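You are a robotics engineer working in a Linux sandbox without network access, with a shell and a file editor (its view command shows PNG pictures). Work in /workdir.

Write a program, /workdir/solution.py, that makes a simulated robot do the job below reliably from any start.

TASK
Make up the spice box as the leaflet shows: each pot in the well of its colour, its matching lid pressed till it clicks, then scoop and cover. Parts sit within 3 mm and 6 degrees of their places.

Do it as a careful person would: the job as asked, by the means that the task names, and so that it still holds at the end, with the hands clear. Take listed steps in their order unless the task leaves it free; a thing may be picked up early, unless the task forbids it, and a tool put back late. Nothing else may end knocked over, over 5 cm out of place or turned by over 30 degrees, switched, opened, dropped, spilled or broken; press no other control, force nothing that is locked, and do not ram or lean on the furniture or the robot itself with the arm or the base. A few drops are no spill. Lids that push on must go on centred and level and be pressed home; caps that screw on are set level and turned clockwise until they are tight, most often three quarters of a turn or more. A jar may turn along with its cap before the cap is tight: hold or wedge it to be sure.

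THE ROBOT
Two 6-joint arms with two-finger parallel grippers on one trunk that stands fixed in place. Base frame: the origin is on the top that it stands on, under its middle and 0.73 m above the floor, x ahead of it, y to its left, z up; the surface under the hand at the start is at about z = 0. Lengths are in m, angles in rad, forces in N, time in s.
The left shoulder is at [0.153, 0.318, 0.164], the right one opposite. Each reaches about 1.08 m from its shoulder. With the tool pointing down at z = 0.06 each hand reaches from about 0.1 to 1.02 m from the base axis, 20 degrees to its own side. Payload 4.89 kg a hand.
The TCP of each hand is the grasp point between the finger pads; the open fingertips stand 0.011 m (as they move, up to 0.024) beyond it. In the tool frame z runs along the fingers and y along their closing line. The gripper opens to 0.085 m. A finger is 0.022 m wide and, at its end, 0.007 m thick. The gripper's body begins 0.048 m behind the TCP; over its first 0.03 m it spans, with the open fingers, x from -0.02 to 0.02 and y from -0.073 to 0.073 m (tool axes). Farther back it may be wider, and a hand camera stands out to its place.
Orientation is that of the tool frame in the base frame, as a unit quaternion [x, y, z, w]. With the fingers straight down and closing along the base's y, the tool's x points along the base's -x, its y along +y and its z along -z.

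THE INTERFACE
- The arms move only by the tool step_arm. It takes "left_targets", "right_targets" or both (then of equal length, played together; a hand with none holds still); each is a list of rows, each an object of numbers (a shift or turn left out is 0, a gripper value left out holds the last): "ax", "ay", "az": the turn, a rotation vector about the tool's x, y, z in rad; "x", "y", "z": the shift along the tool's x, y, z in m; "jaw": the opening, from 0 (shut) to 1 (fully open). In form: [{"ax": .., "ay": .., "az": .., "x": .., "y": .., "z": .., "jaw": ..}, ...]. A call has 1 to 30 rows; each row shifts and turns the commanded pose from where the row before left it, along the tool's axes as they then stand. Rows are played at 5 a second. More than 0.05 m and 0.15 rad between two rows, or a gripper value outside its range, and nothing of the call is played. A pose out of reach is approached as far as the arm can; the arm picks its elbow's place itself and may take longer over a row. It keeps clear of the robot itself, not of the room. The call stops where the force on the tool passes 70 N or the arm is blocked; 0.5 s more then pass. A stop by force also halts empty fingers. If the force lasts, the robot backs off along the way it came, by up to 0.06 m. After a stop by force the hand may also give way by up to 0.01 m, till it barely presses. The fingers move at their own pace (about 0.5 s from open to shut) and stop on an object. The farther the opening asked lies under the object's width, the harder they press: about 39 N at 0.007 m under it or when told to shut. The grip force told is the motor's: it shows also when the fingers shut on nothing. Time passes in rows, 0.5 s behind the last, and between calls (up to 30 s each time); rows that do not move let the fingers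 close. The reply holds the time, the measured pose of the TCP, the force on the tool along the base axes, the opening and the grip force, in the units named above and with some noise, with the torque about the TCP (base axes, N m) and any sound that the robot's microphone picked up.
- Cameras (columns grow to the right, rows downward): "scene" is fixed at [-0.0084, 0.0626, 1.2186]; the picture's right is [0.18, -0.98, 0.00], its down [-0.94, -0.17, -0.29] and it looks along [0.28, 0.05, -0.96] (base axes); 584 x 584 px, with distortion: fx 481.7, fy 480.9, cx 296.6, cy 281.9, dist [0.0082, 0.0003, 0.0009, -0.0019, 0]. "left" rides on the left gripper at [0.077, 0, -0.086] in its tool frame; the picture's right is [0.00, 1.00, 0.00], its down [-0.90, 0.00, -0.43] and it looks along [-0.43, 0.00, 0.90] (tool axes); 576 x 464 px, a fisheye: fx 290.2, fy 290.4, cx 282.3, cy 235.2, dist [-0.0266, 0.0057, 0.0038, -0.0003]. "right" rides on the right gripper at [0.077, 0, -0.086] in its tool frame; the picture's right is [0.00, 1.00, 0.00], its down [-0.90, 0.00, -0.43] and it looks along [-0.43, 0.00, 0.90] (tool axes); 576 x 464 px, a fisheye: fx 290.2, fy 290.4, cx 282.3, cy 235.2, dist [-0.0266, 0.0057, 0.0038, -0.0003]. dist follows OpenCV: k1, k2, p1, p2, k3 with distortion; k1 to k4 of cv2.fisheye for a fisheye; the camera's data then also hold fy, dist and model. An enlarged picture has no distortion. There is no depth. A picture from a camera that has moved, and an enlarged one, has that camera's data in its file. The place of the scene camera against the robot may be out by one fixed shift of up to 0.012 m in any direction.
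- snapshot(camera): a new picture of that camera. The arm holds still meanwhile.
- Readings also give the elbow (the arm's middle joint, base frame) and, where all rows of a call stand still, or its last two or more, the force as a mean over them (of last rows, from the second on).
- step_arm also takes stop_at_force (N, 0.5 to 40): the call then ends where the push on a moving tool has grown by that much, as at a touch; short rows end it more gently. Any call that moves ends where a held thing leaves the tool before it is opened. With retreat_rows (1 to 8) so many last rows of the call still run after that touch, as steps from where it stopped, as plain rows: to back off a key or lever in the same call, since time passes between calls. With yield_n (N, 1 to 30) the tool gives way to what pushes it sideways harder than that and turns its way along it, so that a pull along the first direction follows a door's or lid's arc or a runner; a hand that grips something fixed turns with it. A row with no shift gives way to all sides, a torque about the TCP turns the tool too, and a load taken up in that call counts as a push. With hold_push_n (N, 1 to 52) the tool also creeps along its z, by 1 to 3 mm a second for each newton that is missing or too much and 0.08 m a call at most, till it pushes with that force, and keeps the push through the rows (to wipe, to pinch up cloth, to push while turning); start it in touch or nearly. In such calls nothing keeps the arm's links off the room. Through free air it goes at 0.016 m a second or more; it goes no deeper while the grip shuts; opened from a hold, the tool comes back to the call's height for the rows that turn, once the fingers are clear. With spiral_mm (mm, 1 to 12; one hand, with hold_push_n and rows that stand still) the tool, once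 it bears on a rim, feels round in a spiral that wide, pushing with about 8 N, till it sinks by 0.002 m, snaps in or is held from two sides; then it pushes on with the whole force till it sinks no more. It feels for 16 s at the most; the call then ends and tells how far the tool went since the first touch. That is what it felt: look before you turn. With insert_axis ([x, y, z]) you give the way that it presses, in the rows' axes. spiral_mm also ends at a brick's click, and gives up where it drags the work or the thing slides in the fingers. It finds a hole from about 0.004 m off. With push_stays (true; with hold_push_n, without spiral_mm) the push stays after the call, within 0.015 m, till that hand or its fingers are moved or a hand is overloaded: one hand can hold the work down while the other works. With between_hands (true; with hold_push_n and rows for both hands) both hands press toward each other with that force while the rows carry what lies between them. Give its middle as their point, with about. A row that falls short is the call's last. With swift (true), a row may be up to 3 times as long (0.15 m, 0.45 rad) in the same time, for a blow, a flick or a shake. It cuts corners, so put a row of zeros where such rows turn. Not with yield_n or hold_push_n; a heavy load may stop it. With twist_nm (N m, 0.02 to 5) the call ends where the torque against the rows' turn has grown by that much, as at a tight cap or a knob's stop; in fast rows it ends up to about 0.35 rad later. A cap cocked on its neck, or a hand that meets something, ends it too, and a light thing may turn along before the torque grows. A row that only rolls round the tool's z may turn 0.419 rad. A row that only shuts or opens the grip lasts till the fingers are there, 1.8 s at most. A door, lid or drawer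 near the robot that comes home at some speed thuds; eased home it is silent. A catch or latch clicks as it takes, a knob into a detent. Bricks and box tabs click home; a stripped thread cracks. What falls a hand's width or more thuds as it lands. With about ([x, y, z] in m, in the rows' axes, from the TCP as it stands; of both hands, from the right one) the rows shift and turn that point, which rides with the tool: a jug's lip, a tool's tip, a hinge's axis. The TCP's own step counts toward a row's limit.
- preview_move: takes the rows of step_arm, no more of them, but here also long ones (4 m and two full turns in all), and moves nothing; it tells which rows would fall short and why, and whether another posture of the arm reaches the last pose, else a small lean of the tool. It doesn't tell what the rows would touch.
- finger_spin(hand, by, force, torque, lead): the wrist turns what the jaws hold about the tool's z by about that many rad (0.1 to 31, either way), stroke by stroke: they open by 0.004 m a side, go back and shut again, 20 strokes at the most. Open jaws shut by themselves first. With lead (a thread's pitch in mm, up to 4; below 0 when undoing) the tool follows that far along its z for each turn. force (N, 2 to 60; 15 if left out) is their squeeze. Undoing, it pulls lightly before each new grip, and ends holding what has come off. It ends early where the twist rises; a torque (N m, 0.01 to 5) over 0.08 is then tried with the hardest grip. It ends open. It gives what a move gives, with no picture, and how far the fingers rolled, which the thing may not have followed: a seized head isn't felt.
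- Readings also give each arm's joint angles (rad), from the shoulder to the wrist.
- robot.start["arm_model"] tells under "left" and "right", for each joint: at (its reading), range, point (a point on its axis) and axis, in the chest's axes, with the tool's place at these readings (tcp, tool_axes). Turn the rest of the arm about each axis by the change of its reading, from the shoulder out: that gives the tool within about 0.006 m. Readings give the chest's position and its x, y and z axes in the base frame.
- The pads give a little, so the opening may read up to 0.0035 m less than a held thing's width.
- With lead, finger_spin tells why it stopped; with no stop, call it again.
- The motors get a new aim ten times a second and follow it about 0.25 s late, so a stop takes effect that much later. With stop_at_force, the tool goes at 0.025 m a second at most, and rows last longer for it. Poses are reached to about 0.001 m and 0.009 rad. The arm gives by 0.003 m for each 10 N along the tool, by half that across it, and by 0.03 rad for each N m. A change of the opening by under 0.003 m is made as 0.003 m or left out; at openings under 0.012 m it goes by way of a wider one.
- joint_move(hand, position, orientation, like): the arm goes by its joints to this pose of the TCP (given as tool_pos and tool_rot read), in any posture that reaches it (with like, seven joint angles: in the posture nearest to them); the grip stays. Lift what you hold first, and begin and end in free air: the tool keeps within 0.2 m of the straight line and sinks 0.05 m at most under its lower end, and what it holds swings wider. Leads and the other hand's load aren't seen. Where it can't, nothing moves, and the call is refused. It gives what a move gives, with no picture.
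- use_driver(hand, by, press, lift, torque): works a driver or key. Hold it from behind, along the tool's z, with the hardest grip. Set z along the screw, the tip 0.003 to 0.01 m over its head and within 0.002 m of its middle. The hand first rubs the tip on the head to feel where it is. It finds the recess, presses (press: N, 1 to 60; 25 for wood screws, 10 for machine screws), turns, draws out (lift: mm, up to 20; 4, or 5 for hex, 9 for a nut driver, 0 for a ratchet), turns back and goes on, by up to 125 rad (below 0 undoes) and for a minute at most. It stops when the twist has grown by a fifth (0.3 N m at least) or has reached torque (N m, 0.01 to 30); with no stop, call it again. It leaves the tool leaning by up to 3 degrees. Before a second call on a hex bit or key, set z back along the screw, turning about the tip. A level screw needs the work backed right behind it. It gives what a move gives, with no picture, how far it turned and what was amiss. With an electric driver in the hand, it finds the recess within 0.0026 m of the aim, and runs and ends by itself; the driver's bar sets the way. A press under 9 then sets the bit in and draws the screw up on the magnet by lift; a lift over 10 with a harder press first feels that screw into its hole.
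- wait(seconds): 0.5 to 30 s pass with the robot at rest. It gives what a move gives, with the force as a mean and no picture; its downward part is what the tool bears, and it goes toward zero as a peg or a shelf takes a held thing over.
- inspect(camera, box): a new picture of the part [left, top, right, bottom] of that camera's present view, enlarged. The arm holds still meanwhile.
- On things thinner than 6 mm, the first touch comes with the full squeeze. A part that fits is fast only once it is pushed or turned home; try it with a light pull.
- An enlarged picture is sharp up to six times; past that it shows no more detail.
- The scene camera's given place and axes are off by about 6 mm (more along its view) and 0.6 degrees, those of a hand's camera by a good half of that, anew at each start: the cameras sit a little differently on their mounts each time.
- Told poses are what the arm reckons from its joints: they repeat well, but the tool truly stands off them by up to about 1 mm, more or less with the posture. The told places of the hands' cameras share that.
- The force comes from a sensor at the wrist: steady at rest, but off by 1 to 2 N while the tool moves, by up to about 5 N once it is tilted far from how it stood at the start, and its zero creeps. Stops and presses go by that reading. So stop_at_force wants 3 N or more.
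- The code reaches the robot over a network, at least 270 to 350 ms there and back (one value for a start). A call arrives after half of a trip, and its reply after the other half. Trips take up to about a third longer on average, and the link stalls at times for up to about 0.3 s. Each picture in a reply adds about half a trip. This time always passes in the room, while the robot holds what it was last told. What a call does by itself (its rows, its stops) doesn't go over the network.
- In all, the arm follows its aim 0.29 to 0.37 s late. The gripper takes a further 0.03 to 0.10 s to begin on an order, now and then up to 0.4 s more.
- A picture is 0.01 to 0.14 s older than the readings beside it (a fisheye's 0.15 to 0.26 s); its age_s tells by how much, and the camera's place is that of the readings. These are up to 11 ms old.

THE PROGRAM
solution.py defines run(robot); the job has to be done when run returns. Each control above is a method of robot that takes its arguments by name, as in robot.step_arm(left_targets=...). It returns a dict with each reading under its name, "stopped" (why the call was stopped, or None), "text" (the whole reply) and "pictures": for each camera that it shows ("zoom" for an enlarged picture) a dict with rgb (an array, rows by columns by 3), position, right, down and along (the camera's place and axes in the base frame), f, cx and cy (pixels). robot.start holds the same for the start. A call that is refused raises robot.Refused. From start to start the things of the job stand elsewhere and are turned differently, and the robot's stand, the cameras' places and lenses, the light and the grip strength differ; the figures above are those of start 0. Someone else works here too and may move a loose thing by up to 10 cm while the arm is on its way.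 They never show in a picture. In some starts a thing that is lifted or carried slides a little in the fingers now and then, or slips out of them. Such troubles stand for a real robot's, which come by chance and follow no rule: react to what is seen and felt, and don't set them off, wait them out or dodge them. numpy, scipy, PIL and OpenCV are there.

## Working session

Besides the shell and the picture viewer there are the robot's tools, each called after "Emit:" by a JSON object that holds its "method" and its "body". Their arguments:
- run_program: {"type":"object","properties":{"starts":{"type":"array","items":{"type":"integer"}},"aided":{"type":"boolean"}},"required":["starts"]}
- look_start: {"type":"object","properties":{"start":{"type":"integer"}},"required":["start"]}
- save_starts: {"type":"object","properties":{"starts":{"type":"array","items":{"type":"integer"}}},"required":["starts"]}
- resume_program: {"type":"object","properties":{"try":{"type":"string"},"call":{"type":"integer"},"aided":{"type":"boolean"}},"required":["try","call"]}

Start 0 reads:
time: 0.0
left_tool_pos: [0.4932, 0.6311, 0.3626]
left_tool_rot: [0.001, 1.0, 0.0, 0.0]
left_ft_force: [0.0, 0.0, 0.0]
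left_moment: [0.0, 0.0, 0.0]
left_finger_gap: 0.0853
left_grasp_force: 0.0
left_joint angles: [-0.737, -0.068, 0.0, 1.597, 1.529, 1.571, -0.737]
left_elbow: [0.043, 0.3949, 0.588]
right_tool_pos: [0.4747, -0.0081, 0.3958]
right_tool_rot: [0.0, 1.0, 0.0, 0.0]
right_ft_force: [0.0, 0.0, 0.0]
right_moment: [0.0, 0.0, 0.0]
right_finger_gap: 0.0853
right_grasp_force: 0.0
right_joint angles: [0.55, 0.192, 0.0, 1.234, 1.426, 1.571, 0.552]
right_elbow: [0.1249, -0.3719, 0.5811]
chest position: [-0.0, 0.0, 0.1641]
chest axes: [[1.0, -0.0002, 0.0], [0.0002, 1.0, 0.0], [0.0, 0.0, 1.0]]
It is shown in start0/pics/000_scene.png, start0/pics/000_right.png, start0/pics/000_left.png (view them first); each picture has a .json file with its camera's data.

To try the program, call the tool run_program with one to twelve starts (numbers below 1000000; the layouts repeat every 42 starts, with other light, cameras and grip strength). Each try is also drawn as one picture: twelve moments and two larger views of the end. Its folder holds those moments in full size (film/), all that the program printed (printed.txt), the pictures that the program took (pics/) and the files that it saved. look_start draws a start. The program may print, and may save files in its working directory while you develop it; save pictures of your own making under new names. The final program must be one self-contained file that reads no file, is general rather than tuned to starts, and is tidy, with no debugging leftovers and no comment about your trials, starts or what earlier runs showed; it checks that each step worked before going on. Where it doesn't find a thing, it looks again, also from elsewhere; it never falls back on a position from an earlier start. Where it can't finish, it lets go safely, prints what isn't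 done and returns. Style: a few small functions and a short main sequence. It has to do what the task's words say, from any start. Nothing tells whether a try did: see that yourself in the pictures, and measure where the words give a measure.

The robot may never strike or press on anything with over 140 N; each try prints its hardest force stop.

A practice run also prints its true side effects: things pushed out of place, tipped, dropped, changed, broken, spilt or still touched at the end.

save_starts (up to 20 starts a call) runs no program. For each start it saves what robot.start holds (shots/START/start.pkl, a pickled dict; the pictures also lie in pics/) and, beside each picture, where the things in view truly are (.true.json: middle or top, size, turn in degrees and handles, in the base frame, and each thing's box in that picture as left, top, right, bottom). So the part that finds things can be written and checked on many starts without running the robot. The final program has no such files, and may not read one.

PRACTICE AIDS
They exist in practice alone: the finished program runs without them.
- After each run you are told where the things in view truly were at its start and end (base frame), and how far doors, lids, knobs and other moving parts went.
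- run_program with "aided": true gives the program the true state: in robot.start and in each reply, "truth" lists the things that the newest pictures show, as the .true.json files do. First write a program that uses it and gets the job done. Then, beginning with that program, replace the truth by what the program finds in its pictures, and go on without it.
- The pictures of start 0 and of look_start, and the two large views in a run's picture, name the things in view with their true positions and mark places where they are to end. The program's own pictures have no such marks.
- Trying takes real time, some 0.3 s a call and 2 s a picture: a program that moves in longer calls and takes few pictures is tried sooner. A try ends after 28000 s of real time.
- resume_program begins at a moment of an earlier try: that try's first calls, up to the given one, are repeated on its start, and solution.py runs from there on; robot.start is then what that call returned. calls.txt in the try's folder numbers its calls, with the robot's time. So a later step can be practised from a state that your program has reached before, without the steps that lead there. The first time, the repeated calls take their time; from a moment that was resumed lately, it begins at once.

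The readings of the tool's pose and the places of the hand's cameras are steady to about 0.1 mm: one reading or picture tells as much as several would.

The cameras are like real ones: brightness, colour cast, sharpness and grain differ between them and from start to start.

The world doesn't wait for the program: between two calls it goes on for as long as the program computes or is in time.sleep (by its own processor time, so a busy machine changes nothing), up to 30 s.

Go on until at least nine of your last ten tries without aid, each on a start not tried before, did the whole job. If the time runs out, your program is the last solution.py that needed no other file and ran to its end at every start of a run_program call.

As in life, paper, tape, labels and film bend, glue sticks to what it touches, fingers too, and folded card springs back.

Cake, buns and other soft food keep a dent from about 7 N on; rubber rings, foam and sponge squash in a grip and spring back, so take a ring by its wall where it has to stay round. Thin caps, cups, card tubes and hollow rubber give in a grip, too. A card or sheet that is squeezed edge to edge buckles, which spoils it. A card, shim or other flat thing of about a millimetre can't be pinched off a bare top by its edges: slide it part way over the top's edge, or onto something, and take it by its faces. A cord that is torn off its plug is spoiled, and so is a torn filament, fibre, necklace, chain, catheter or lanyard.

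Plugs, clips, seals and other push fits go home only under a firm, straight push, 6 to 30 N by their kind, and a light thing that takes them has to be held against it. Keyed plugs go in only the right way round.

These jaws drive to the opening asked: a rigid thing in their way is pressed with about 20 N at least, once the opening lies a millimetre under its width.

```bash
cd /workdir; ls -laR . | head -50; nproc; free -g; python3 -c "import cv2, numpy, scipy; print(cv2.__version__, numpy.__version__, scipy.__version__)"
```

```text
.:
total 16
drwxr-xr-x  4 agent agent 4096 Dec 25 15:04 .
drwxr-xr-x 22 root  root  4096 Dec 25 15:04 ..
drwxr-xr-x  2 agent agent 4096 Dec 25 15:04 pics
drwxr-xr-x  3 agent agent 4096 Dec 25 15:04 start0

./pics:
total 8
drwxr-xr-x 2 agent agent 4096 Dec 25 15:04 .
drwxr-xr-x 4 agent agent 4096 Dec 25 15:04 ..

./start0:
total 12
drwxr-xr-x 3 agent agent 4096 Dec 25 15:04 .
drwxr-xr-x 4 agent agent 4096 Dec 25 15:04 ..
drwxr-xr-x 2 agent agent 4096 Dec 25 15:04 pics

./start0/pics:
total 1396
drwxr-xr-x 2 agent agent   4096 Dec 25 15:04 .
drwxr-xr-x 3 agent agent   4096 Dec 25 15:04 ..
-rw-r--r-- 1 agent agent    272 Jan  1  1970 000_left.json
-rw-r--r-- 1 agent agent 433128 Jan  1  1970 000_left.png
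-rw-r--r-- 1 agent agent    272 Jan  1  1970 000_right.json
-rw-r--r-- 1 agent agent 412992 Jan  1  1970 000_right.png
-rw-r--r-- 1 agent agent    276 Jan  1  1970 000_scene.json
-rw-r--r-- 1 agent agent 557964 Jan  1  1970 000_scene.png
2
               total        used        free      shared  buff/cache   available
Mem:               3           0           3           0           0           3
Swap:              0           0           0
4.12.0 2.3.5 1.16.1
```

View /workdir/start0/pics/000_scene.png

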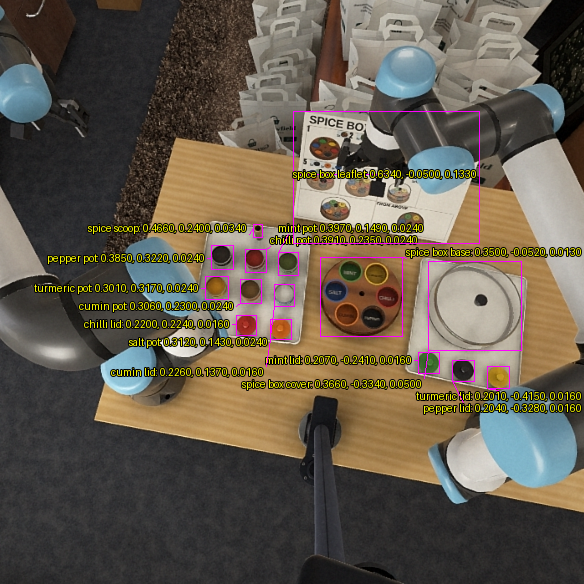

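View /workdir/start0/pics/000_right.png

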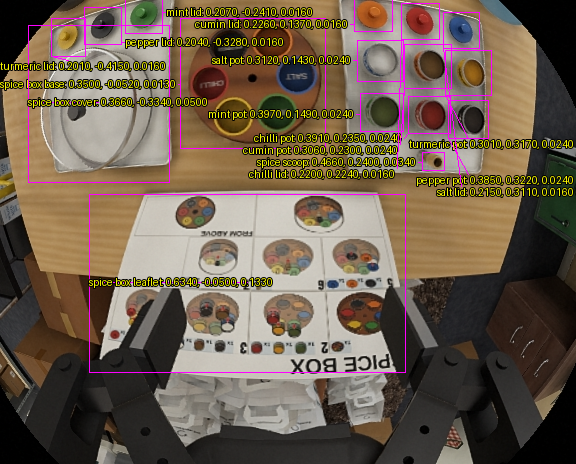

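View /workdir/start0/pics/000_left.png

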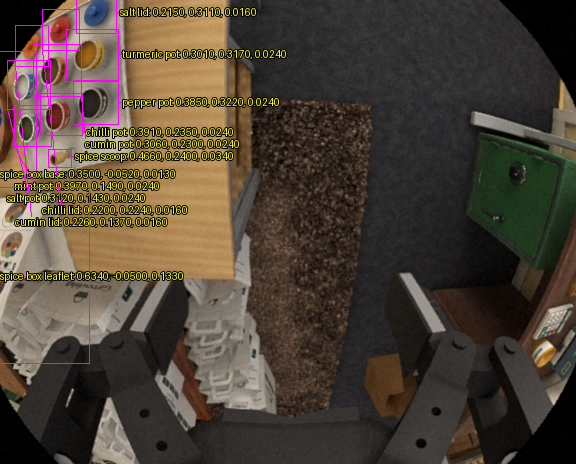

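Emit:
{"method": "save_starts", "body": {"starts": [0,1,2,3,4,5,6,7,8,9,10,11,12,13,14,15,16,17,18,19]}}

```text
shots/0: start.pkl, pics/000_scene.true.json, pics/000_right.true.json, pics/000_left.true.json
shots/1: start.pkl, pics/000_scene.true.json, pics/000_right.true.json, pics/000_left.true.json
shots/2: start.pkl, pics/000_scene.true.json, pics/000_right.true.json, pics/000_left.true.json
shots/3: start.pkl, pics/000_scene.true.json, pics/000_right.true.json, pics/000_left.true.json
shots/4: start.pkl, pics/000_scene.true.json, pics/000_right.true.json, pics/000_left.true.json
shots/5: start.pkl, pics/000_scene.true.json, pics/000_right.true.json, pics/000_left.true.json
shots/6: start.pkl, pics/000_scene.true.json, pics/000_right.true.json, pics/000_left.true.json
shots/7: start.pkl, pics/000_scene.true.json, pics/000_right.true.json, pics/000_left.true.json
shots/8: start.pkl, pics/000_scene.true.json, pics/000_right.true.json, pics/000_left.true.json
shots/9: start.pkl, pics/000_scene.true.json, pics/000_right.true.json, pics/000_left.true.json
shots/10: start.pkl, pics/000_scene.true.json, pics/000_right.true.json, pics/000_left.true.json
shots/11: start.pkl, pics/000_scene.true.json, pics/000_right.true.json, pics/000_left.true.json
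shots/12: start.pkl, pics/000_scene.true.json, pics/000_right.true.json, pics/000_left.true.json
shots/13: start.pkl, pics/000_scene.true.json, pics/000_right.true.json, pics/000_left.true.json
shots/14: start.pkl, pics/000_scene.true.json, pics/000_right.true.json, pics/000_left.true.json
shots/15: start.pkl, pics/000_scene.true.json, pics/000_right.true.json, pics/000_left.true.json
shots/16: start.pkl, pics/000_scene.true.json, pics/000_right.true.json, pics/000_left.true.json
shots/17: start.pkl, pics/000_scene.true.json, pics/000_right.true.json, pics/000_left.true.json
shots/18: start.pkl, pics/000_scene.true.json, pics/000_right.true.json, pics/000_left.true.json
shots/19: start.pkl, pics/000_scene.true.json, pics/000_right.true.json, pics/000_left.true.json
```

```bash
cd /workdir; cat start0/pics/*.json; ls -R shots | head -30
```

```text
{"position": [0.4161, 0.6309, 0.4486], "right": [0.0012, 1.0, 0.0007], "down": [0.9025, -0.0014, 0.4305], "along": [0.4305, 0.0001, -0.9025], "f": 290.2, "cx": 282.3, "cy": 235.2, "fy": 290.4, "dist": [-0.0266, 0.0057, 0.0038, -0.0003], "model": "fisheye", "age_s": 0.222}{"position": [0.3979, -0.0081, 0.4828], "right": [0.0002, 1.0, 0.001], "down": [0.9028, -0.0007, 0.4299], "along": [0.4299, 0.0008, -0.9028], "f": 290.2, "cx": 282.3, "cy": 235.2, "fy": 290.4, "dist": [-0.0266, 0.0057, 0.0038, -0.0003], "model": "fisheye", "age_s": 0.239}{"position": [-0.0084, 0.0626, 1.2186], "right": [0.1785, -0.9839, 0.0], "down": [-0.942, -0.1709, -0.2888], "along": [0.2842, 0.0515, -0.9574], "f": 481.7, "cx": 296.6, "cy": 281.9, "fy": 480.9, "dist": [0.0082, 0.0003, 0.0009, -0.0019, 0], "model": "radial", "age_s": 0.086}shots:
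0
1
10
11
12
13
14
15
16
17
18
19
2
3
4
5
6
7
8
9

shots/0:
pics
start.pkl

shots/0/pics:
000_left.json
000_left.png
000_left.true.json
```

```bash
cd /workdir; cat shots/0/pics/000_scene.true.json; echo; python3 -c "
import pickle,pprint
s=pickle.load(open('shots/0/start.pkl','rb'))
for k,v in s.items():
    if k=='pictures':
        for c,p in v.items(): print(c,{a:(b if a!='rgb' else b.shape) for a,b in p.items()})
    else: print(k, v)
"
```

```text
{"time_s": 0.0, "things": [{"name": "spice box base", "centre": [0.35, -0.052, 0.013], "size": [0.214, 0.214, 0.026], "yaw": -87.0, "tilt": 0, "foot_top_z": [0.0, 0.026], "box": [320, 257, 402, 336]}, {"name": "chilli pot", "centre": [0.391, 0.235, 0.024], "size": [0.052, 0.052, 0.04], "yaw": -86.0, "tilt": 0, "foot_top_z": [0.004, 0.044], "box": [245, 249, 266, 272]}, {"name": "turmeric pot", "centre": [0.301, 0.317, 0.024], "size": [0.052, 0.052, 0.04], "yaw": -86.0, "tilt": 0, "foot_top_z": [0.004, 0.044], "box": [205, 276, 228, 299]}, {"name": "mint pot", "centre": [0.397, 0.149, 0.024], "size": [0.052, 0.052, 0.04], "yaw": -86.0, "tilt": 0, "foot_top_z": [0.004, 0.044], "box": [278, 252, 298, 275]}, {"name": "salt pot", "centre": [0.312, 0.143, 0.024], "size": [0.052, 0.052, 0.04], "yaw": -86.0, "tilt": 0, "foot_top_z": [0.004, 0.044], "box": [274, 284, 294, 306]}, {"name": "cumin pot", "centre": [0.306, 0.23, 0.024], "size": [0.052, 0.052, 0.04], "yaw": -86.0, "tilt": 0, "foot_top_z": [0.004, 0.044], "box": [240, 279, 261, 303]}, {"name": "pepper pot", "centre": [0.385, 0.322, 0.024], "size": [0.052, 0.052, 0.04], "yaw": -86.0, "tilt": 0, "foot_top_z": [0.004, 0.044], "box": [211, 245, 233, 269]}, {"name": "spice scoop", "centre": [0.466, 0.24, 0.034], "size": [0.022, 0.022, 0.06], "yaw": -86.0, "tilt": 0, "foot_top_z":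 [0.004, 0.064], "box": [253, 224, 262, 237]}, {"name": "spice box cover", "centre": [0.366, -0.334, 0.05], "size": [0.215, 0.215, 0.091], "yaw": -92.0, "tilt": 0, "foot_top_z": [0.004, 0.095], "box": [428, 261, 521, 350]}, {"name": "chilli lid", "centre": [0.22, 0.224, 0.016], "size": [0.052, 0.052, 0.024], "yaw": -86.0, "tilt": 0, "foot_top_z": [0.004, 0.028], "box": [236, 315, 256, 335]}, {"name": "turmeric lid", "centre": [0.201, -0.415, 0.016], "size": [0.052, 0.052, 0.024], "yaw": -92.0, "tilt": 0, "foot_top_z": [0.004, 0.028], "box": [487, 366, 509, 388]}, {"name": "mint lid", "centre": [0.207, -0.241, 0.016], "size": [0.052, 0.052, 0.024], "yaw": -92.0, "tilt": 0, "foot_top_z": [0.004, 0.028], "box": [418, 352, 439, 373]}, {"name": "salt lid", "centre": [0.215, 0.311, 0.016], "size": [0.052, 0.052, 0.024], "yaw": -86.0, "tilt": 0, "foot_top_z": [0.004, 0.028]}, {"name": "cumin lid", "centre": [0.226, 0.137, 0.016], "size": [0.052, 0.052, 0.024], "yaw": -86.0, "tilt": 0, "foot_top_z": [0.004, 0.028], "box": [270, 319, 291, 339]}, {"name": "pepper lid", "centre": [0.204, -0.328, 0.016], "size": [0.052, 0.052, 0.024], "yaw": -92.0, "tilt": 0, "foot_top_z": [0.004, 0.028], "box": [452, 360, 474, 381]}, {"name": "spice box leaflet", "centre": [0.634, -0.05, 0.133], "size": [0.42, 0.193, 0.265], "yaw": -90.0, "tilt": 0, "foot_top_z": [0.0, 0.265], "box": [293, 111, 479, 243]}]}
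stopped None
text time: 0.0
left_tool_pos: [0.4932, 0.6311, 0.3626]
left_tool_rot: [0.001, 1.0, 0.0, 0.0]
left_ft_force: [0.0, 0.0, 0.0]
left_moment: [0.0, 0.0, 0.0]
left_finger_gap: 0.0853
left_grasp_force: 0.0
left_joint angles: [-0.737, -0.068, 0.0, 1.597, 1.529, 1.571, -0.737]
left_elbow: [0.043, 0.3949, 0.588]
right_tool_pos: [0.4747, -0.0081, 0.3958]
right_tool_rot: [0.0, 1.0, 0.0, 0.0]
right_ft_force: [0.0, 0.0, 0.0]
right_moment: [0.0, 0.0, 0.0]
right_finger_gap: 0.0853
right_grasp_force: 0.0
right_joint angles: [0.55, 0.192, 0.0, 1.234, 1.426, 1.571, 0.552]
right_elbow: [0.1249, -0.3719, 0.5811]
chest position: [-0.0, 0.0, 0.1641]
chest axes: [[1.0, -0.0002, 0.0], [0.0002, 1.0, 0.0], [0.0, 0.0, 1.0]]
time 0.0
left_tool_pos [0.4932, 0.6311, 0.3626]
left_tool_rot [0.001, 1.0, 0.0, 0.0]
left_ft_force [0.0, 0.0, 0.0]
left_moment [0.0, 0.0, 0.0]
left_finger_gap 0.0853
left_grasp_force 0.0
left_joint angles [-0.737, -0.068, 0.0, 1.597, 1.529, 1.571, -0.737]
left_elbow [0.043, 0.3949, 0.588]
right_tool_pos [0.4747, -0.0081, 0.3958]
right_tool_rot [0.0, 1.0, 0.0, 0.0]
right_ft_force [0.0, 0.0, 0.0]
right_moment [0.0, 0.0, 0.0]
right_finger_gap 0.0853
right_grasp_force 0.0
right_joint angles [0.55, 0.192, 0.0, 1.234, 1.426, 1.571, 0.552]
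right_elbow [0.1249, -0.3719, 0.5811]
chest position [-0.0, 0.0, 0.1641]
chest axes [[1.0, -0.0002, 0.0], [0.0002, 1.0, 0.0], [0.0, 0.0, 1.0]]
scene {'position': array([-0.0084,  0.0626,  1.2186]), 'right': array([ 0.1785, -0.9839,  0.    ]), 'down': array([-0.942 , -0.1709, -0.2888]), 'along': array([ 0.2842,  0.0515, -0.9574]), 'f': 481.7, 'cx': 296.6, 'cy': 281.9, 'fy': 480.9, 'dist': array([ 0.0082,  0.0003,  0.0009, -0.0019,  0.    ]), 'model': 'radial', 'age_s': 0.086, 'rgb': (584, 584, 3)}
right {'position': array([ 0.3979, -0.0081,  0.4828]), 'right': array([2.e-04, 1.e+00, 1.e-03]), 'down': array([ 9.028e-01, -7.000e-04,  4.299e-01]), 'along': array([ 4.299e-01,  8.000e-04, -9.028e-01]), 'f': 290.2, 'cx': 282.3, 'cy': 235.2, 'fy': 290.4, 'dist': array([-0.0266,  0.0057,  0.0038, -0.0003]), 'model': 'fisheye', 'age_s': 0.239, 'rgb': (464, 576, 3)}
left {'position': array([0.4161, 0.6309, 0.4486]), 'right': array([1.2e-03, 1.0e+00, 7.0e-04]), 'down': array([ 0.9025, -0.0014,  0.4305]), 'along': array([ 4.305e-01,  1.000e-04, -9.025e-01]), 'f': 290.2, 'cx': 282.3, 'cy': 235.2, 'fy': 290.4, 'dist': array([-0.0266,  0.0057,  0.0038, -0.0003]), 'model': 'fisheye', 'age_s': 0.222, 'rgb': (464, 576, 3)}
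arm_model {'left': {'at': [-0.73566, -0.06842, 0.0, 1.5968, 1.52873, 1.57062, -0.73705], 'range': [[-2.96706, 2.96706], [-1.65806, 1.95477], [0.0, 0.0], [0.03491, 2.86234], [-1.15192, 4.76475], [-2.96706, 2.96706], [-3.05433, 3.05433]], 'point': [[0.06, 0.42, 0.0], [0.1526, 0.3177, 0.0], [0.1526, 0.3177, 0.0], [0.0431, 0.3953, 0.424], [0.3335, 0.6581, 0.4407], [0.4187, 0.564, 0.4407], [0.4929, 0.6311, 0.3407]], 'axis': [[0.0, 0.0, -1.0], [-0.6711, 0.7414, 0.0], [0.0, 0.0, 0.0], [-0.6711, 0.7414, 0.0], [0.6711, -0.7414, 0.0], [0.7414, 0.6711, 0.0003], [-0.0003, -0.0001, 1.0]], 'slides': [False, False, False, False, False, False, False], 'tcp': [0.493, 0.6311, 0.1987], 'tool_axes': [[-1.0, 0.0014, -0.0003], [0.0014, 1.0, 0.0001], [0.0003, 0.0001, -1.0]]}, 'right': {'at': [0.55048, 0.19181, 0.0, 1.23377, 1.42593, 1.57045, 0.551], 'range': [[-2.96706, 2.96706], [-1.65806, 1.95477], [0.0, 0.0], [0.03491, 2.86234], [-1.15192, 4.76475], [-2.96706, 2.96706], [-3.05433, 3.05433]], 'point': [[0.06, -0.42, 0.0], [-0.0122, -0.3024, 0.0], [-0.0122, -0.3024, 0.0], [0.1254, -0.3717, 0.4172], [0.4559, -0.1687, 0.474], [0.3895, -0.0605, 0.474], [0.4747, -0.0081, 0.374]], 'axis': [[0.0, 0.0, 1.0], [-0.5231, 0.8522, 0.0], [0.0, 0.0, 0.0], [-0.5231, 0.8522, 0.0], [0.5231, -0.8522, 0.0], [-0.8522, -0.5231, -0.0004], [0.0001, 0.0005, -1.0]], 'slides': [False, False, False, False, False, False, False], 'tcp': [0.4748, -0.0081, 0.232], 'tool_axes': [[-1.0, 0.0005, -0.0001], [0.0005, 1.0, 0.0005], [0.0001, 0.0005, -1.0]]}}
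```

```bash
cd /workdir; mkdir -p v; python3 -c "
from PIL import Image
for j in range(2):
    W=Image.new('RGB',(584*3,584*2))
    for i in range(6):
        W.paste(Image.open(f'shots/{j*6+i+1}/pics/000_scene.png'),(584*(i%3),584*(i//3)))
    W.save(f'v/sc{j}.png')
"
```

```text
(no output)
```

View /workdir/v/sc0.png

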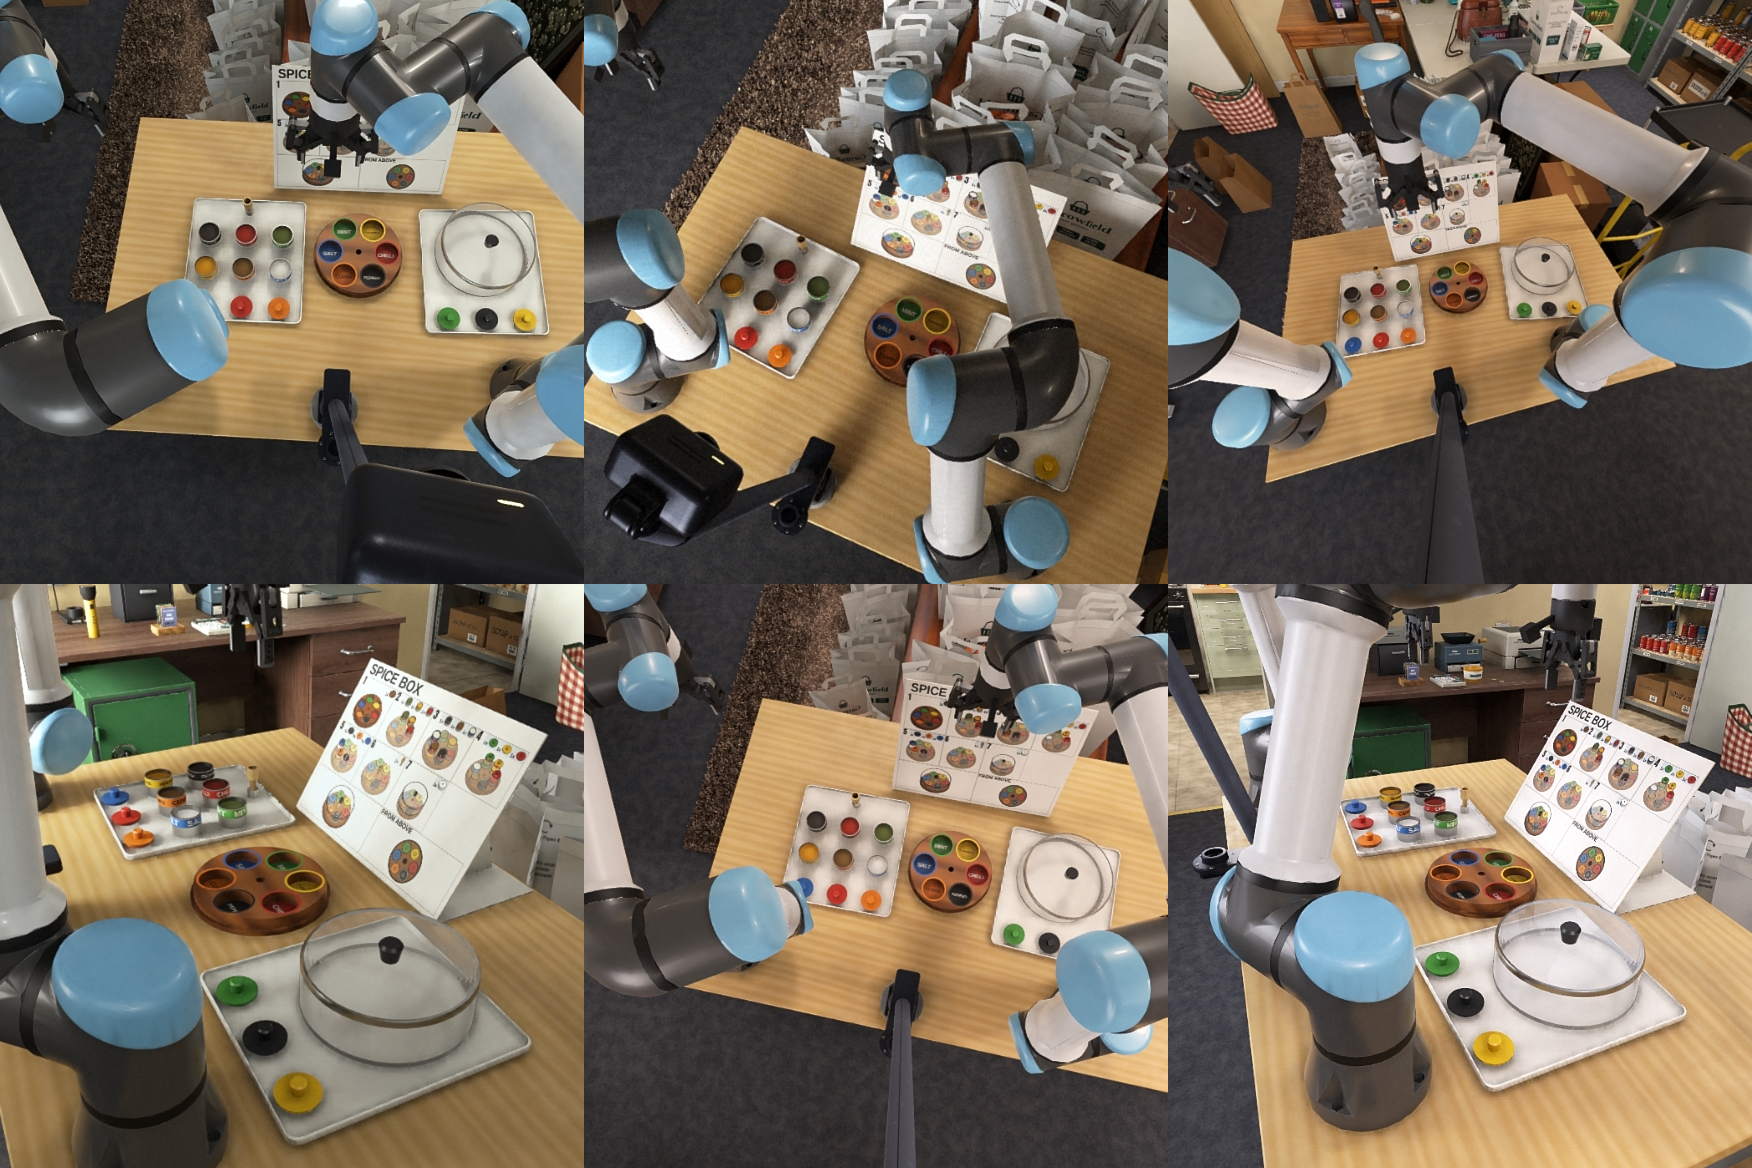

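```bash
cd /workdir; cat > tab.py <<'E'
import json,glob,pickle,sys,os
def truth(s):
    T={}
    for f in glob.glob(f'shots/{s}/pics/*.true.json'):
        for t in json.load(open(f))['things']: T[t['name']]=t
    return T
if __name__=='__main__':
  for s in sorted(int(x) for x in os.listdir('shots')):
    T=truth(s); st=pickle.load(open(f'shots/{s}/start.pkl','rb'))
    print(s,'L',st['left_tool_pos'],st['left_tool_rot'],'R',st['right_tool_pos'],st['right_tool_rot'],'cam',st['pictures']['scene']['position'], st['pictures']['right']['rgb'].shape, st['pictures']['right']['f'], st['pictures']['right']['model'])
    print('   ',' | '.join(f"{n.replace('spice ','').replace('box ','')} {t['centre'][0]:.3f},{t['centre'][1]:.3f}"+(f",{t['centre'][2]:.3f} y{t['yaw']:.0f}" if 'spice' in n else '') for n,t in sorted(T.items())))
E
python3 tab.py
```

```text
0 L [0.4932, 0.6311, 0.3626] [0.001, 1.0, 0.0, 0.0] R [0.4747, -0.0081, 0.3958] [0.0, 1.0, 0.0, 0.0] cam [-0.0084  0.0626  1.2186] (464, 576, 3) 290.2 fisheye
    chilli lid 0.220,0.224 | chilli pot 0.391,0.235 | cumin lid 0.226,0.137 | cumin pot 0.306,0.230 | mint lid 0.207,-0.241 | mint pot 0.397,0.149 | pepper lid 0.204,-0.328 | pepper pot 0.385,0.322 | salt lid 0.215,0.311 | salt pot 0.312,0.143 | base 0.350,-0.052,0.013 y-87 | cover 0.366,-0.334,0.050 y-92 | leaflet 0.634,-0.050,0.133 y-90 | scoop 0.466,0.240,0.034 y-86 | turmeric lid 0.201,-0.415 | turmeric pot 0.301,0.317
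1 L [0.4397, 0.4946, 0.372] [0.0, 1.0, 0.0, 0.0] R [0.3864, 0.0416, 0.3974] [0.0, 1.0, 0.0, 0.0] cam [-0.0689  0.0617  1.1286] (464, 576, 3) 290.2 fisheye
    chilli lid 0.219,0.221 | chilli pot 0.390,0.223 | cumin lid 0.219,0.134 | cumin pot 0.305,0.222 | mint lid 0.217,-0.257 | mint pot 0.390,0.136 | pepper lid 0.220,-0.344 | pepper pot 0.389,0.310 | salt lid 0.218,0.308 | salt pot 0.305,0.135 | base 0.364,-0.046,0.013 y-89 | cover 0.382,-0.338,0.050 y-88 | leaflet 0.632,-0.041,0.133 y-89 | scoop 0.465,0.224,0.034 y-89 | turmeric lid 0.223,-0.431 | turmeric pot 0.304,0.309
2 L [0.528, 0.5907, 0.3947] [0.0, 1.0, 0.0, 0.0] R [0.5598, 0.0381, 0.3084] [0.0, 1.0, 0.0, 0.0] cam [-0.1334 -0.2035  1.5217] (464, 576, 3) 290.2 fisheye
    chilli lid 0.225,0.267 | chilli pot 0.395,0.250 | cumin lid 0.216,0.180 | cumin pot 0.310,0.259 | mint lid 0.221,-0.256 | mint pot 0.387,0.164 | pepper lid 0.218,-0.343 | pepper pot 0.403,0.337 | salt lid 0.233,0.353 | salt pot 0.302,0.172 | base 0.363,-0.073,0.013 y-91 | cover 0.380,-0.348,0.050 y-92 | leaflet 0.625,-0.060,0.133 y-90 | scoop 0.470,0.243,0.034 y-95 | turmeric lid 0.216,-0.430 | turmeric pot 0.319,0.345
3 L [0.5352, 0.4938, 0.3756] [0.0, 1.0, 0.0, 0.0] R [0.388, -0.0135, 0.3781] [0.0, 1.0, 0.001, 0.0] cam [-0.0873 -0.0179  0.8315] (464, 576, 3) 290.2 fisheye
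    chilli lid 0.227,0.176 | chilli pot 0.398,0.166 | cumin lid 0.222,0.090 | cumin pot 0.313,0.171 | mint lid 0.219,-0.310 | mint pot 0.393,0.079 | pepper lid 0.203,-0.395 | pepper pot 0.403,0.253 | salt lid 0.232,0.263 | salt pot 0.308,0.084 | base 0.366,-0.110,0.013 y-85 | cover 0.362,-0.425,0.050 y-101 | leaflet 0.625,-0.110,0.133 y-90 | scoop 0.473,0.162,0.034 y-93 | turmeric lid 0.187,-0.481 | turmeric pot 0.318,0.258
4 L [0.5655, 0.5292, 0.3758] [0.0, 1.0, 0.0, 0.0] R [0.387, 0.0274, 0.3392] [0.0, 1.0, 0.0, 0.0] cam [-0.0367 -0.8878  0.6032] (464, 576, 3) 290.2 fisheye
    chilli lid 0.230,0.242 | chilli pot 0.401,0.233 | cumin lid 0.226,0.155 | cumin pot 0.316,0.237 | mint lid 0.217,-0.275 | mint pot 0.397,0.146 | pepper lid 0.213,-0.362 | pepper pot 0.406,0.319 | salt lid 0.235,0.329 | salt pot 0.312,0.150 | base 0.343,-0.080,0.013 y-90 | cover 0.375,-0.369,0.050 y-93 | leaflet 0.625,-0.060,0.133 y-90 | scoop 0.476,0.229,0.034 y-93 | turmeric lid 0.209,-0.449 | turmeric pot 0.321,0.324
5 L [0.4877, 0.5243, 0.3431] [0.0, 1.0, 0.002, 0.001] R [0.5599, -0.0379, 0.3566] [0.001, 1.0, 0.0, 0.002] cam [0.0503 0.0504 1.169 ] (464, 576, 3) 290.2 fisheye
    chilli lid 0.223,0.208 | chilli pot 0.394,0.211 | cumin lid 0.225,0.121 | cumin pot 0.309,0.209 | mint lid 0.214,-0.240 | mint pot 0.396,0.124 | pepper lid 0.210,-0.327 | pepper pot 0.393,0.298 | salt lid 0.222,0.295 | salt pot 0.311,0.122 | base 0.340,-0.060,0.013 y-90 | cover 0.372,-0.334,0.050 y-93 | leaflet 0.630,-0.079,0.133 y-89 | scoop 0.469,0.212,0.034 y-89 | turmeric lid 0.206,-0.414 | turmeric pot 0.308,0.296
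6 L [0.4638, 0.5419, 0.3035] [0.0, 1.0, 0.0, -0.001] R [0.5618, 0.0039, 0.3317] [0.001, 1.0, 0.0, 0.001] cam [-0.0191 -0.8535  0.5592] (464, 576, 3) 290.2 fisheye
    chilli lid 0.215,0.238 | chilli pot 0.385,0.227 | cumin lid 0.209,0.152 | cumin pot 0.301,0.232 | mint lid 0.210,-0.276 | mint pot 0.379,0.140 | pepper lid 0.211,-0.363 | pepper pot 0.392,0.313 | salt lid 0.221,0.325 | salt pot 0.295,0.146 | base 0.364,-0.083,0.013 y-85 | cover 0.373,-0.361,0.050 y-89 | leaflet 0.630,-0.052,0.133 y-90 | scoop 0.460,0.221,0.034 y-94 | turmeric lid 0.212,-0.450 | turmeric pot 0.307,0.319
7 L [0.4423, 0.4145, 0.4002] [0.0, 1.0, 0.0, 0.0] R [0.5592, 0.0469, 0.3115] [0.0, 1.0, 0.0, 0.0] cam [-0.2094 -0.1821  1.4241] (464, 576, 3) 290.2 fisheye
    chilli lid 0.218,0.229 | chilli pot 0.389,0.230 | cumin lid 0.218,0.142 | cumin pot 0.304,0.229 | mint lid 0.180,-0.299 | mint pot 0.389,0.143 | pepper lid 0.198,-0.385 | pepper pot 0.388,0.317 | salt lid 0.217,0.316 | salt pot 0.304,0.142 | base 0.354,-0.054,0.013 y-86 | cover 0.357,-0.352,0.050 y-78 | leaflet 0.615,-0.059,0.133 y-91 | scoop 0.464,0.230,0.034 y-90 | turmeric lid 0.215,-0.470 | turmeric pot 0.303,0.316
8 L [0.4377, 0.4813, 0.3485] [0.0, 1.0, 0.0, 0.0] R [0.5603, 0.0258, 0.3192] [0.0, 1.0, 0.0, 0.0] cam [-0.2069  1.6053  0.6083] (464, 576, 3) 290.2 fisheye
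    chilli lid 0.220,0.216 | chilli pot 0.391,0.223 | cumin lid 0.224,0.129 | cumin pot 0.306,0.219 | mint lid 0.203,-0.243 | mint pot 0.394,0.136 | pepper lid 0.195,-0.330 | pepper pot 0.387,0.309 | salt lid 0.216,0.302 | salt pot 0.309,0.132 | base 0.340,-0.060,0.013 y-90 | cover 0.356,-0.345,0.050 y-95 | leaflet 0.627,-0.047,0.133 y-92 | scoop 0.466,0.226,0.034 y-88 | turmeric lid 0.186,-0.416 | turmeric pot 0.302,0.306
9 L [0.4252, 0.423, 0.3141] [0.001, 1.0, 0.0, 0.0] R [0.4738, -0.0332, 0.3701] [0.0, 1.0, 0.0, 0.0] cam [ 0.0558 -0.0396  1.1342] (464, 576, 3) 290.2 fisheye
    chilli lid 0.219,0.220 | chilli pot 0.390,0.220 | cumin lid 0.219,0.133 | cumin pot 0.305,0.220 | mint lid 0.186,-0.285 | mint pot 0.390,0.133 | pepper lid 0.190,-0.372 | pepper pot 0.390,0.307 | salt lid 0.219,0.307 | salt pot 0.305,0.133 | base 0.372,-0.076,0.013 y-83 | cover 0.352,-0.363,0.050 y-87 | leaflet 0.618,-0.097,0.133 y-92 | scoop 0.465,0.220,0.034 y-90 | turmeric lid 0.195,-0.459 | turmeric pot 0.305,0.307
10 L [0.572, 0.494, 0.383] [0.001, 1.0, 0.0, 0.001] R [0.3885, 0.0109, 0.3512] [0.001, 1.0, 0.0, 0.0] cam [ 0.0406 -0.8619  0.7053] (464, 576, 3) 290.2 fisheye
    chilli lid 0.231,0.219 | chilli pot 0.402,0.221 | cumin lid 0.231,0.132 | cumin pot 0.317,0.220 | mint lid 0.199,-0.278 | mint pot 0.402,0.134 | pepper lid 0.203,-0.365 | pepper pot 0.401,0.308 | salt lid 0.230,0.306 | salt pot 0.317,0.133 | base 0.360,-0.067,0.013 y-97 | cover 0.365,-0.357,0.050 y-87 | leaflet 0.625,-0.060,0.133 y-90 | scoop 0.477,0.221,0.034 y-89 | turmeric lid 0.208,-0.452 | turmeric pot 0.316,0.307
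11 L [0.4958, 0.5977, 0.3312] [0.001, 1.0, 0.001, 0.0] R [0.3886, 0.0211, 0.3417] [0.001, 1.0, 0.001, 0.001] cam [-0.0252 -0.8935  0.4981] (464, 576, 3) 290.2 fisheye
    chilli lid 0.234,0.244 | chilli pot 0.405,0.240 | cumin lid 0.232,0.157 | cumin pot 0.320,0.242 | mint lid 0.205,-0.272 | mint pot 0.403,0.153 | pepper lid 0.202,-0.359 | pepper pot 0.406,0.327 | salt lid 0.235,0.331 | salt pot 0.318,0.155 | base 0.363,-0.041,0.013 y-90 | cover 0.364,-0.366,0.050 y-92 | leaflet 0.625,-0.060,0.133 y-90 | scoop 0.480,0.239,0.034 y-91 | turmeric lid 0.198,-0.446 | turmeric pot 0.321,0.329
12 L [0.4814, 0.5536, 0.3885] [0.0, 1.0, 0.0, 0.0] R [0.5599, -0.0344, 0.3557] [0.0, 1.0, 0.0, 0.0] cam [-0.0939 -0.3568  1.4678] (464, 576, 3) 290.2 fisheye
    chilli lid 0.214,0.231 | chilli pot 0.385,0.222 | cumin lid 0.210,0.144 | cumin pot 0.300,0.226 | mint lid 0.212,-0.257 | mint pot 0.381,0.135 | pepper lid 0.207,-0.344 | pepper pot 0.390,0.309 | salt lid 0.219,0.317 | salt pot 0.296,0.139 | base 0.348,-0.057,0.013 y-85 | cover 0.369,-0.354,0.050 y-94 | leaflet 0.626,-0.050,0.133 y-92 | scoop 0.460,0.218,0.034 y-93 | turmeric lid 0.201,-0.431 | turmeric pot 0.305,0.313
13 L [0.4794, 0.356, 0.322] [0.0, 1.0, 0.0, 0.0] R [0.5551, -0.0813, 0.3819] [0.0, 1.0, 0.0, 0.0] cam [0.0919 0.0732 1.1165] (464, 576, 3) 290.2 fisheye
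    chilli lid 0.222,0.170 | chilli pot 0.393,0.181 | cumin lid 0.228,0.083 | cumin pot 0.308,0.176 | mint lid 0.218,-0.294 | mint pot 0.399,0.095 | pepper lid 0.212,-0.381 | pepper pot 0.387,0.268 | salt lid 0.216,0.257 | salt pot 0.314,0.089 | base 0.340,-0.110,0.013 y-90 | cover 0.373,-0.392,0.050 y-94 | leaflet 0.634,-0.123,0.133 y-90 | scoop 0.468,0.186,0.034 y-86 | turmeric lid 0.206,-0.468 | turmeric pot 0.302,0.262
14 L [0.4406, 0.5464, 0.3572] [0.001, 1.0, 0.0, 0.0] R [0.3885, 0.0108, 0.3388] [0.0, 1.0, 0.0, 0.001] cam [-0.811  -1.8002  1.0691] (464, 576, 3) 290.2 fisheye
    chilli lid 0.218,0.226 | chilli pot 0.388,0.220 | cumin lid 0.214,0.139 | cumin pot 0.303,0.223 | mint lid 0.230,-0.256 | mint pot 0.385,0.133 | pepper lid 0.212,-0.341 | pepper pot 0.392,0.307 | salt lid 0.221,0.313 | salt pot 0.300,0.136 | base 0.376,-0.062,0.013 y-93 | cover 0.371,-0.374,0.050 y-102 | leaflet 0.625,-0.060,0.133 y-90 | scoop 0.463,0.217,0.034 y-92 | turmeric lid 0.194,-0.426 | turmeric pot 0.307,0.310
15 L [0.443, 0.5477, 0.3144] [0.0, 1.0, 0.0, 0.0] R [0.4746, 0.0282, 0.299] [0.0, 1.0, 0.0, 0.001] cam [-0.0286 -0.0462  1.171 ] (464, 576, 3) 290.2 fisheye
    chilli lid 0.228,0.208 | chilli pot 0.399,0.212 | cumin lid 0.230,0.121 | cumin pot 0.314,0.210 | mint lid 0.209,-0.244 | mint pot 0.401,0.125 | pepper lid 0.197,-0.330 | pepper pot 0.397,0.299 | salt lid 0.226,0.295 | salt pot 0.316,0.123 | base 0.340,-0.060,0.013 y-90 | cover 0.358,-0.352,0.050 y-98 | leaflet 0.625,-0.060,0.133 y-90 | scoop 0.474,0.213,0.034 y-89 | turmeric lid 0.186,-0.417 | turmeric pot 0.312,0.297
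16 L [0.5442, 0.44, 0.3663] [0.0, 1.0, 0.0, 0.0] R [0.5583, -0.056, 0.3208] [0.0, 1.0, 0.0, 0.001] cam [0.027  0.0638 1.1956] (464, 576, 3) 290.2 fisheye
    chilli lid 0.217,0.189 | chilli pot 0.387,0.209 | cumin lid 0.227,0.103 | cumin pot 0.302,0.199 | mint lid 0.216,-0.294 | mint pot 0.397,0.123 | pepper lid 0.198,-0.379 | pepper pot 0.377,0.296 | salt lid 0.207,0.276 | salt pot 0.312,0.113 | base 0.345,-0.094,0.013 y-96 | cover 0.357,-0.412,0.050 y-102 | leaflet 0.625,-0.110,0.133 y-90 | scoop 0.461,0.218,0.034 y-83 | turmeric lid 0.180,-0.464 | turmeric pot 0.292,0.286
17 L [0.5119, 0.5094, 0.2982] [0.0, 1.0, 0.0, 0.0] R [0.4742, -0.027, 0.4002] [0.0, 1.0, -0.001, 0.0] cam [ 0.1107 -0.9421  0.4279] (464, 576, 3) 290.2 fisheye
    chilli lid 0.217,0.220 | chilli pot 0.388,0.221 | cumin lid 0.217,0.133 | cumin pot 0.303,0.220 | mint lid 0.184,-0.268 | mint pot 0.388,0.134 | pepper lid 0.194,-0.355 | pepper pot 0.387,0.308 | salt lid 0.216,0.307 | salt pot 0.303,0.133 | base 0.379,-0.052,0.013 y-93 | cover 0.355,-0.337,0.050 y-84 | leaflet 0.627,-0.036,0.133 y-89 | scoop 0.463,0.221,0.034 y-90 | turmeric lid 0.204,-0.441 | turmeric pot 0.302,0.307
18 L [0.5749, 0.563, 0.296] [0.001, 1.0, 0.0, 0.0] R [0.4742, -0.0221, 0.3591] [0.0, 1.0, -0.001, -0.001] cam [0.0117 0.1047 1.2226] (464, 576, 3) 290.2 fisheye
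    chilli lid 0.214,0.223 | chilli pot 0.385,0.214 | cumin lid 0.210,0.136 | cumin pot 0.300,0.219 | mint lid 0.192,-0.284 | mint pot 0.380,0.127 | pepper lid 0.199,-0.371 | pepper pot 0.390,0.301 | salt lid 0.219,0.310 | salt pot 0.296,0.132 | base 0.346,-0.068,0.013 y-84 | cover 0.361,-0.358,0.050 y-85 | leaflet 0.614,-0.074,0.133 y-91 | scoop 0.460,0.210,0.034 y-93 | turmeric lid 0.206,-0.458 | turmeric pot 0.305,0.306
19 L [0.6189, 0.4844, 0.3102] [-0.004, 1.0, -0.002, -0.001] R [0.5609, -0.0228, 0.3397] [0.0, 1.0, 0.0, 0.0] cam [0.0399 0.0053 1.2249] (464, 576, 3) 290.2 fisheye
    chilli lid 0.217,0.217 | chilli pot 0.386,0.192 | cumin lid 0.204,0.131 | cumin pot 0.302,0.204 | mint lid 0.193,-0.331 | mint pot 0.373,0.106 | pepper lid 0.200,-0.418 | pepper pot 0.399,0.278 | salt lid 0.229,0.303 | salt pot 0.289,0.118 | base 0.373,-0.122,0.013 y-85 | cover 0.362,-0.403,0.050 y-85 | leaflet 0.627,-0.118,0.133 y-89 | scoop 0.460,0.181,0.034 y-98 | turmeric lid 0.208,-0.505 | turmeric pot 0.314,0.291
```

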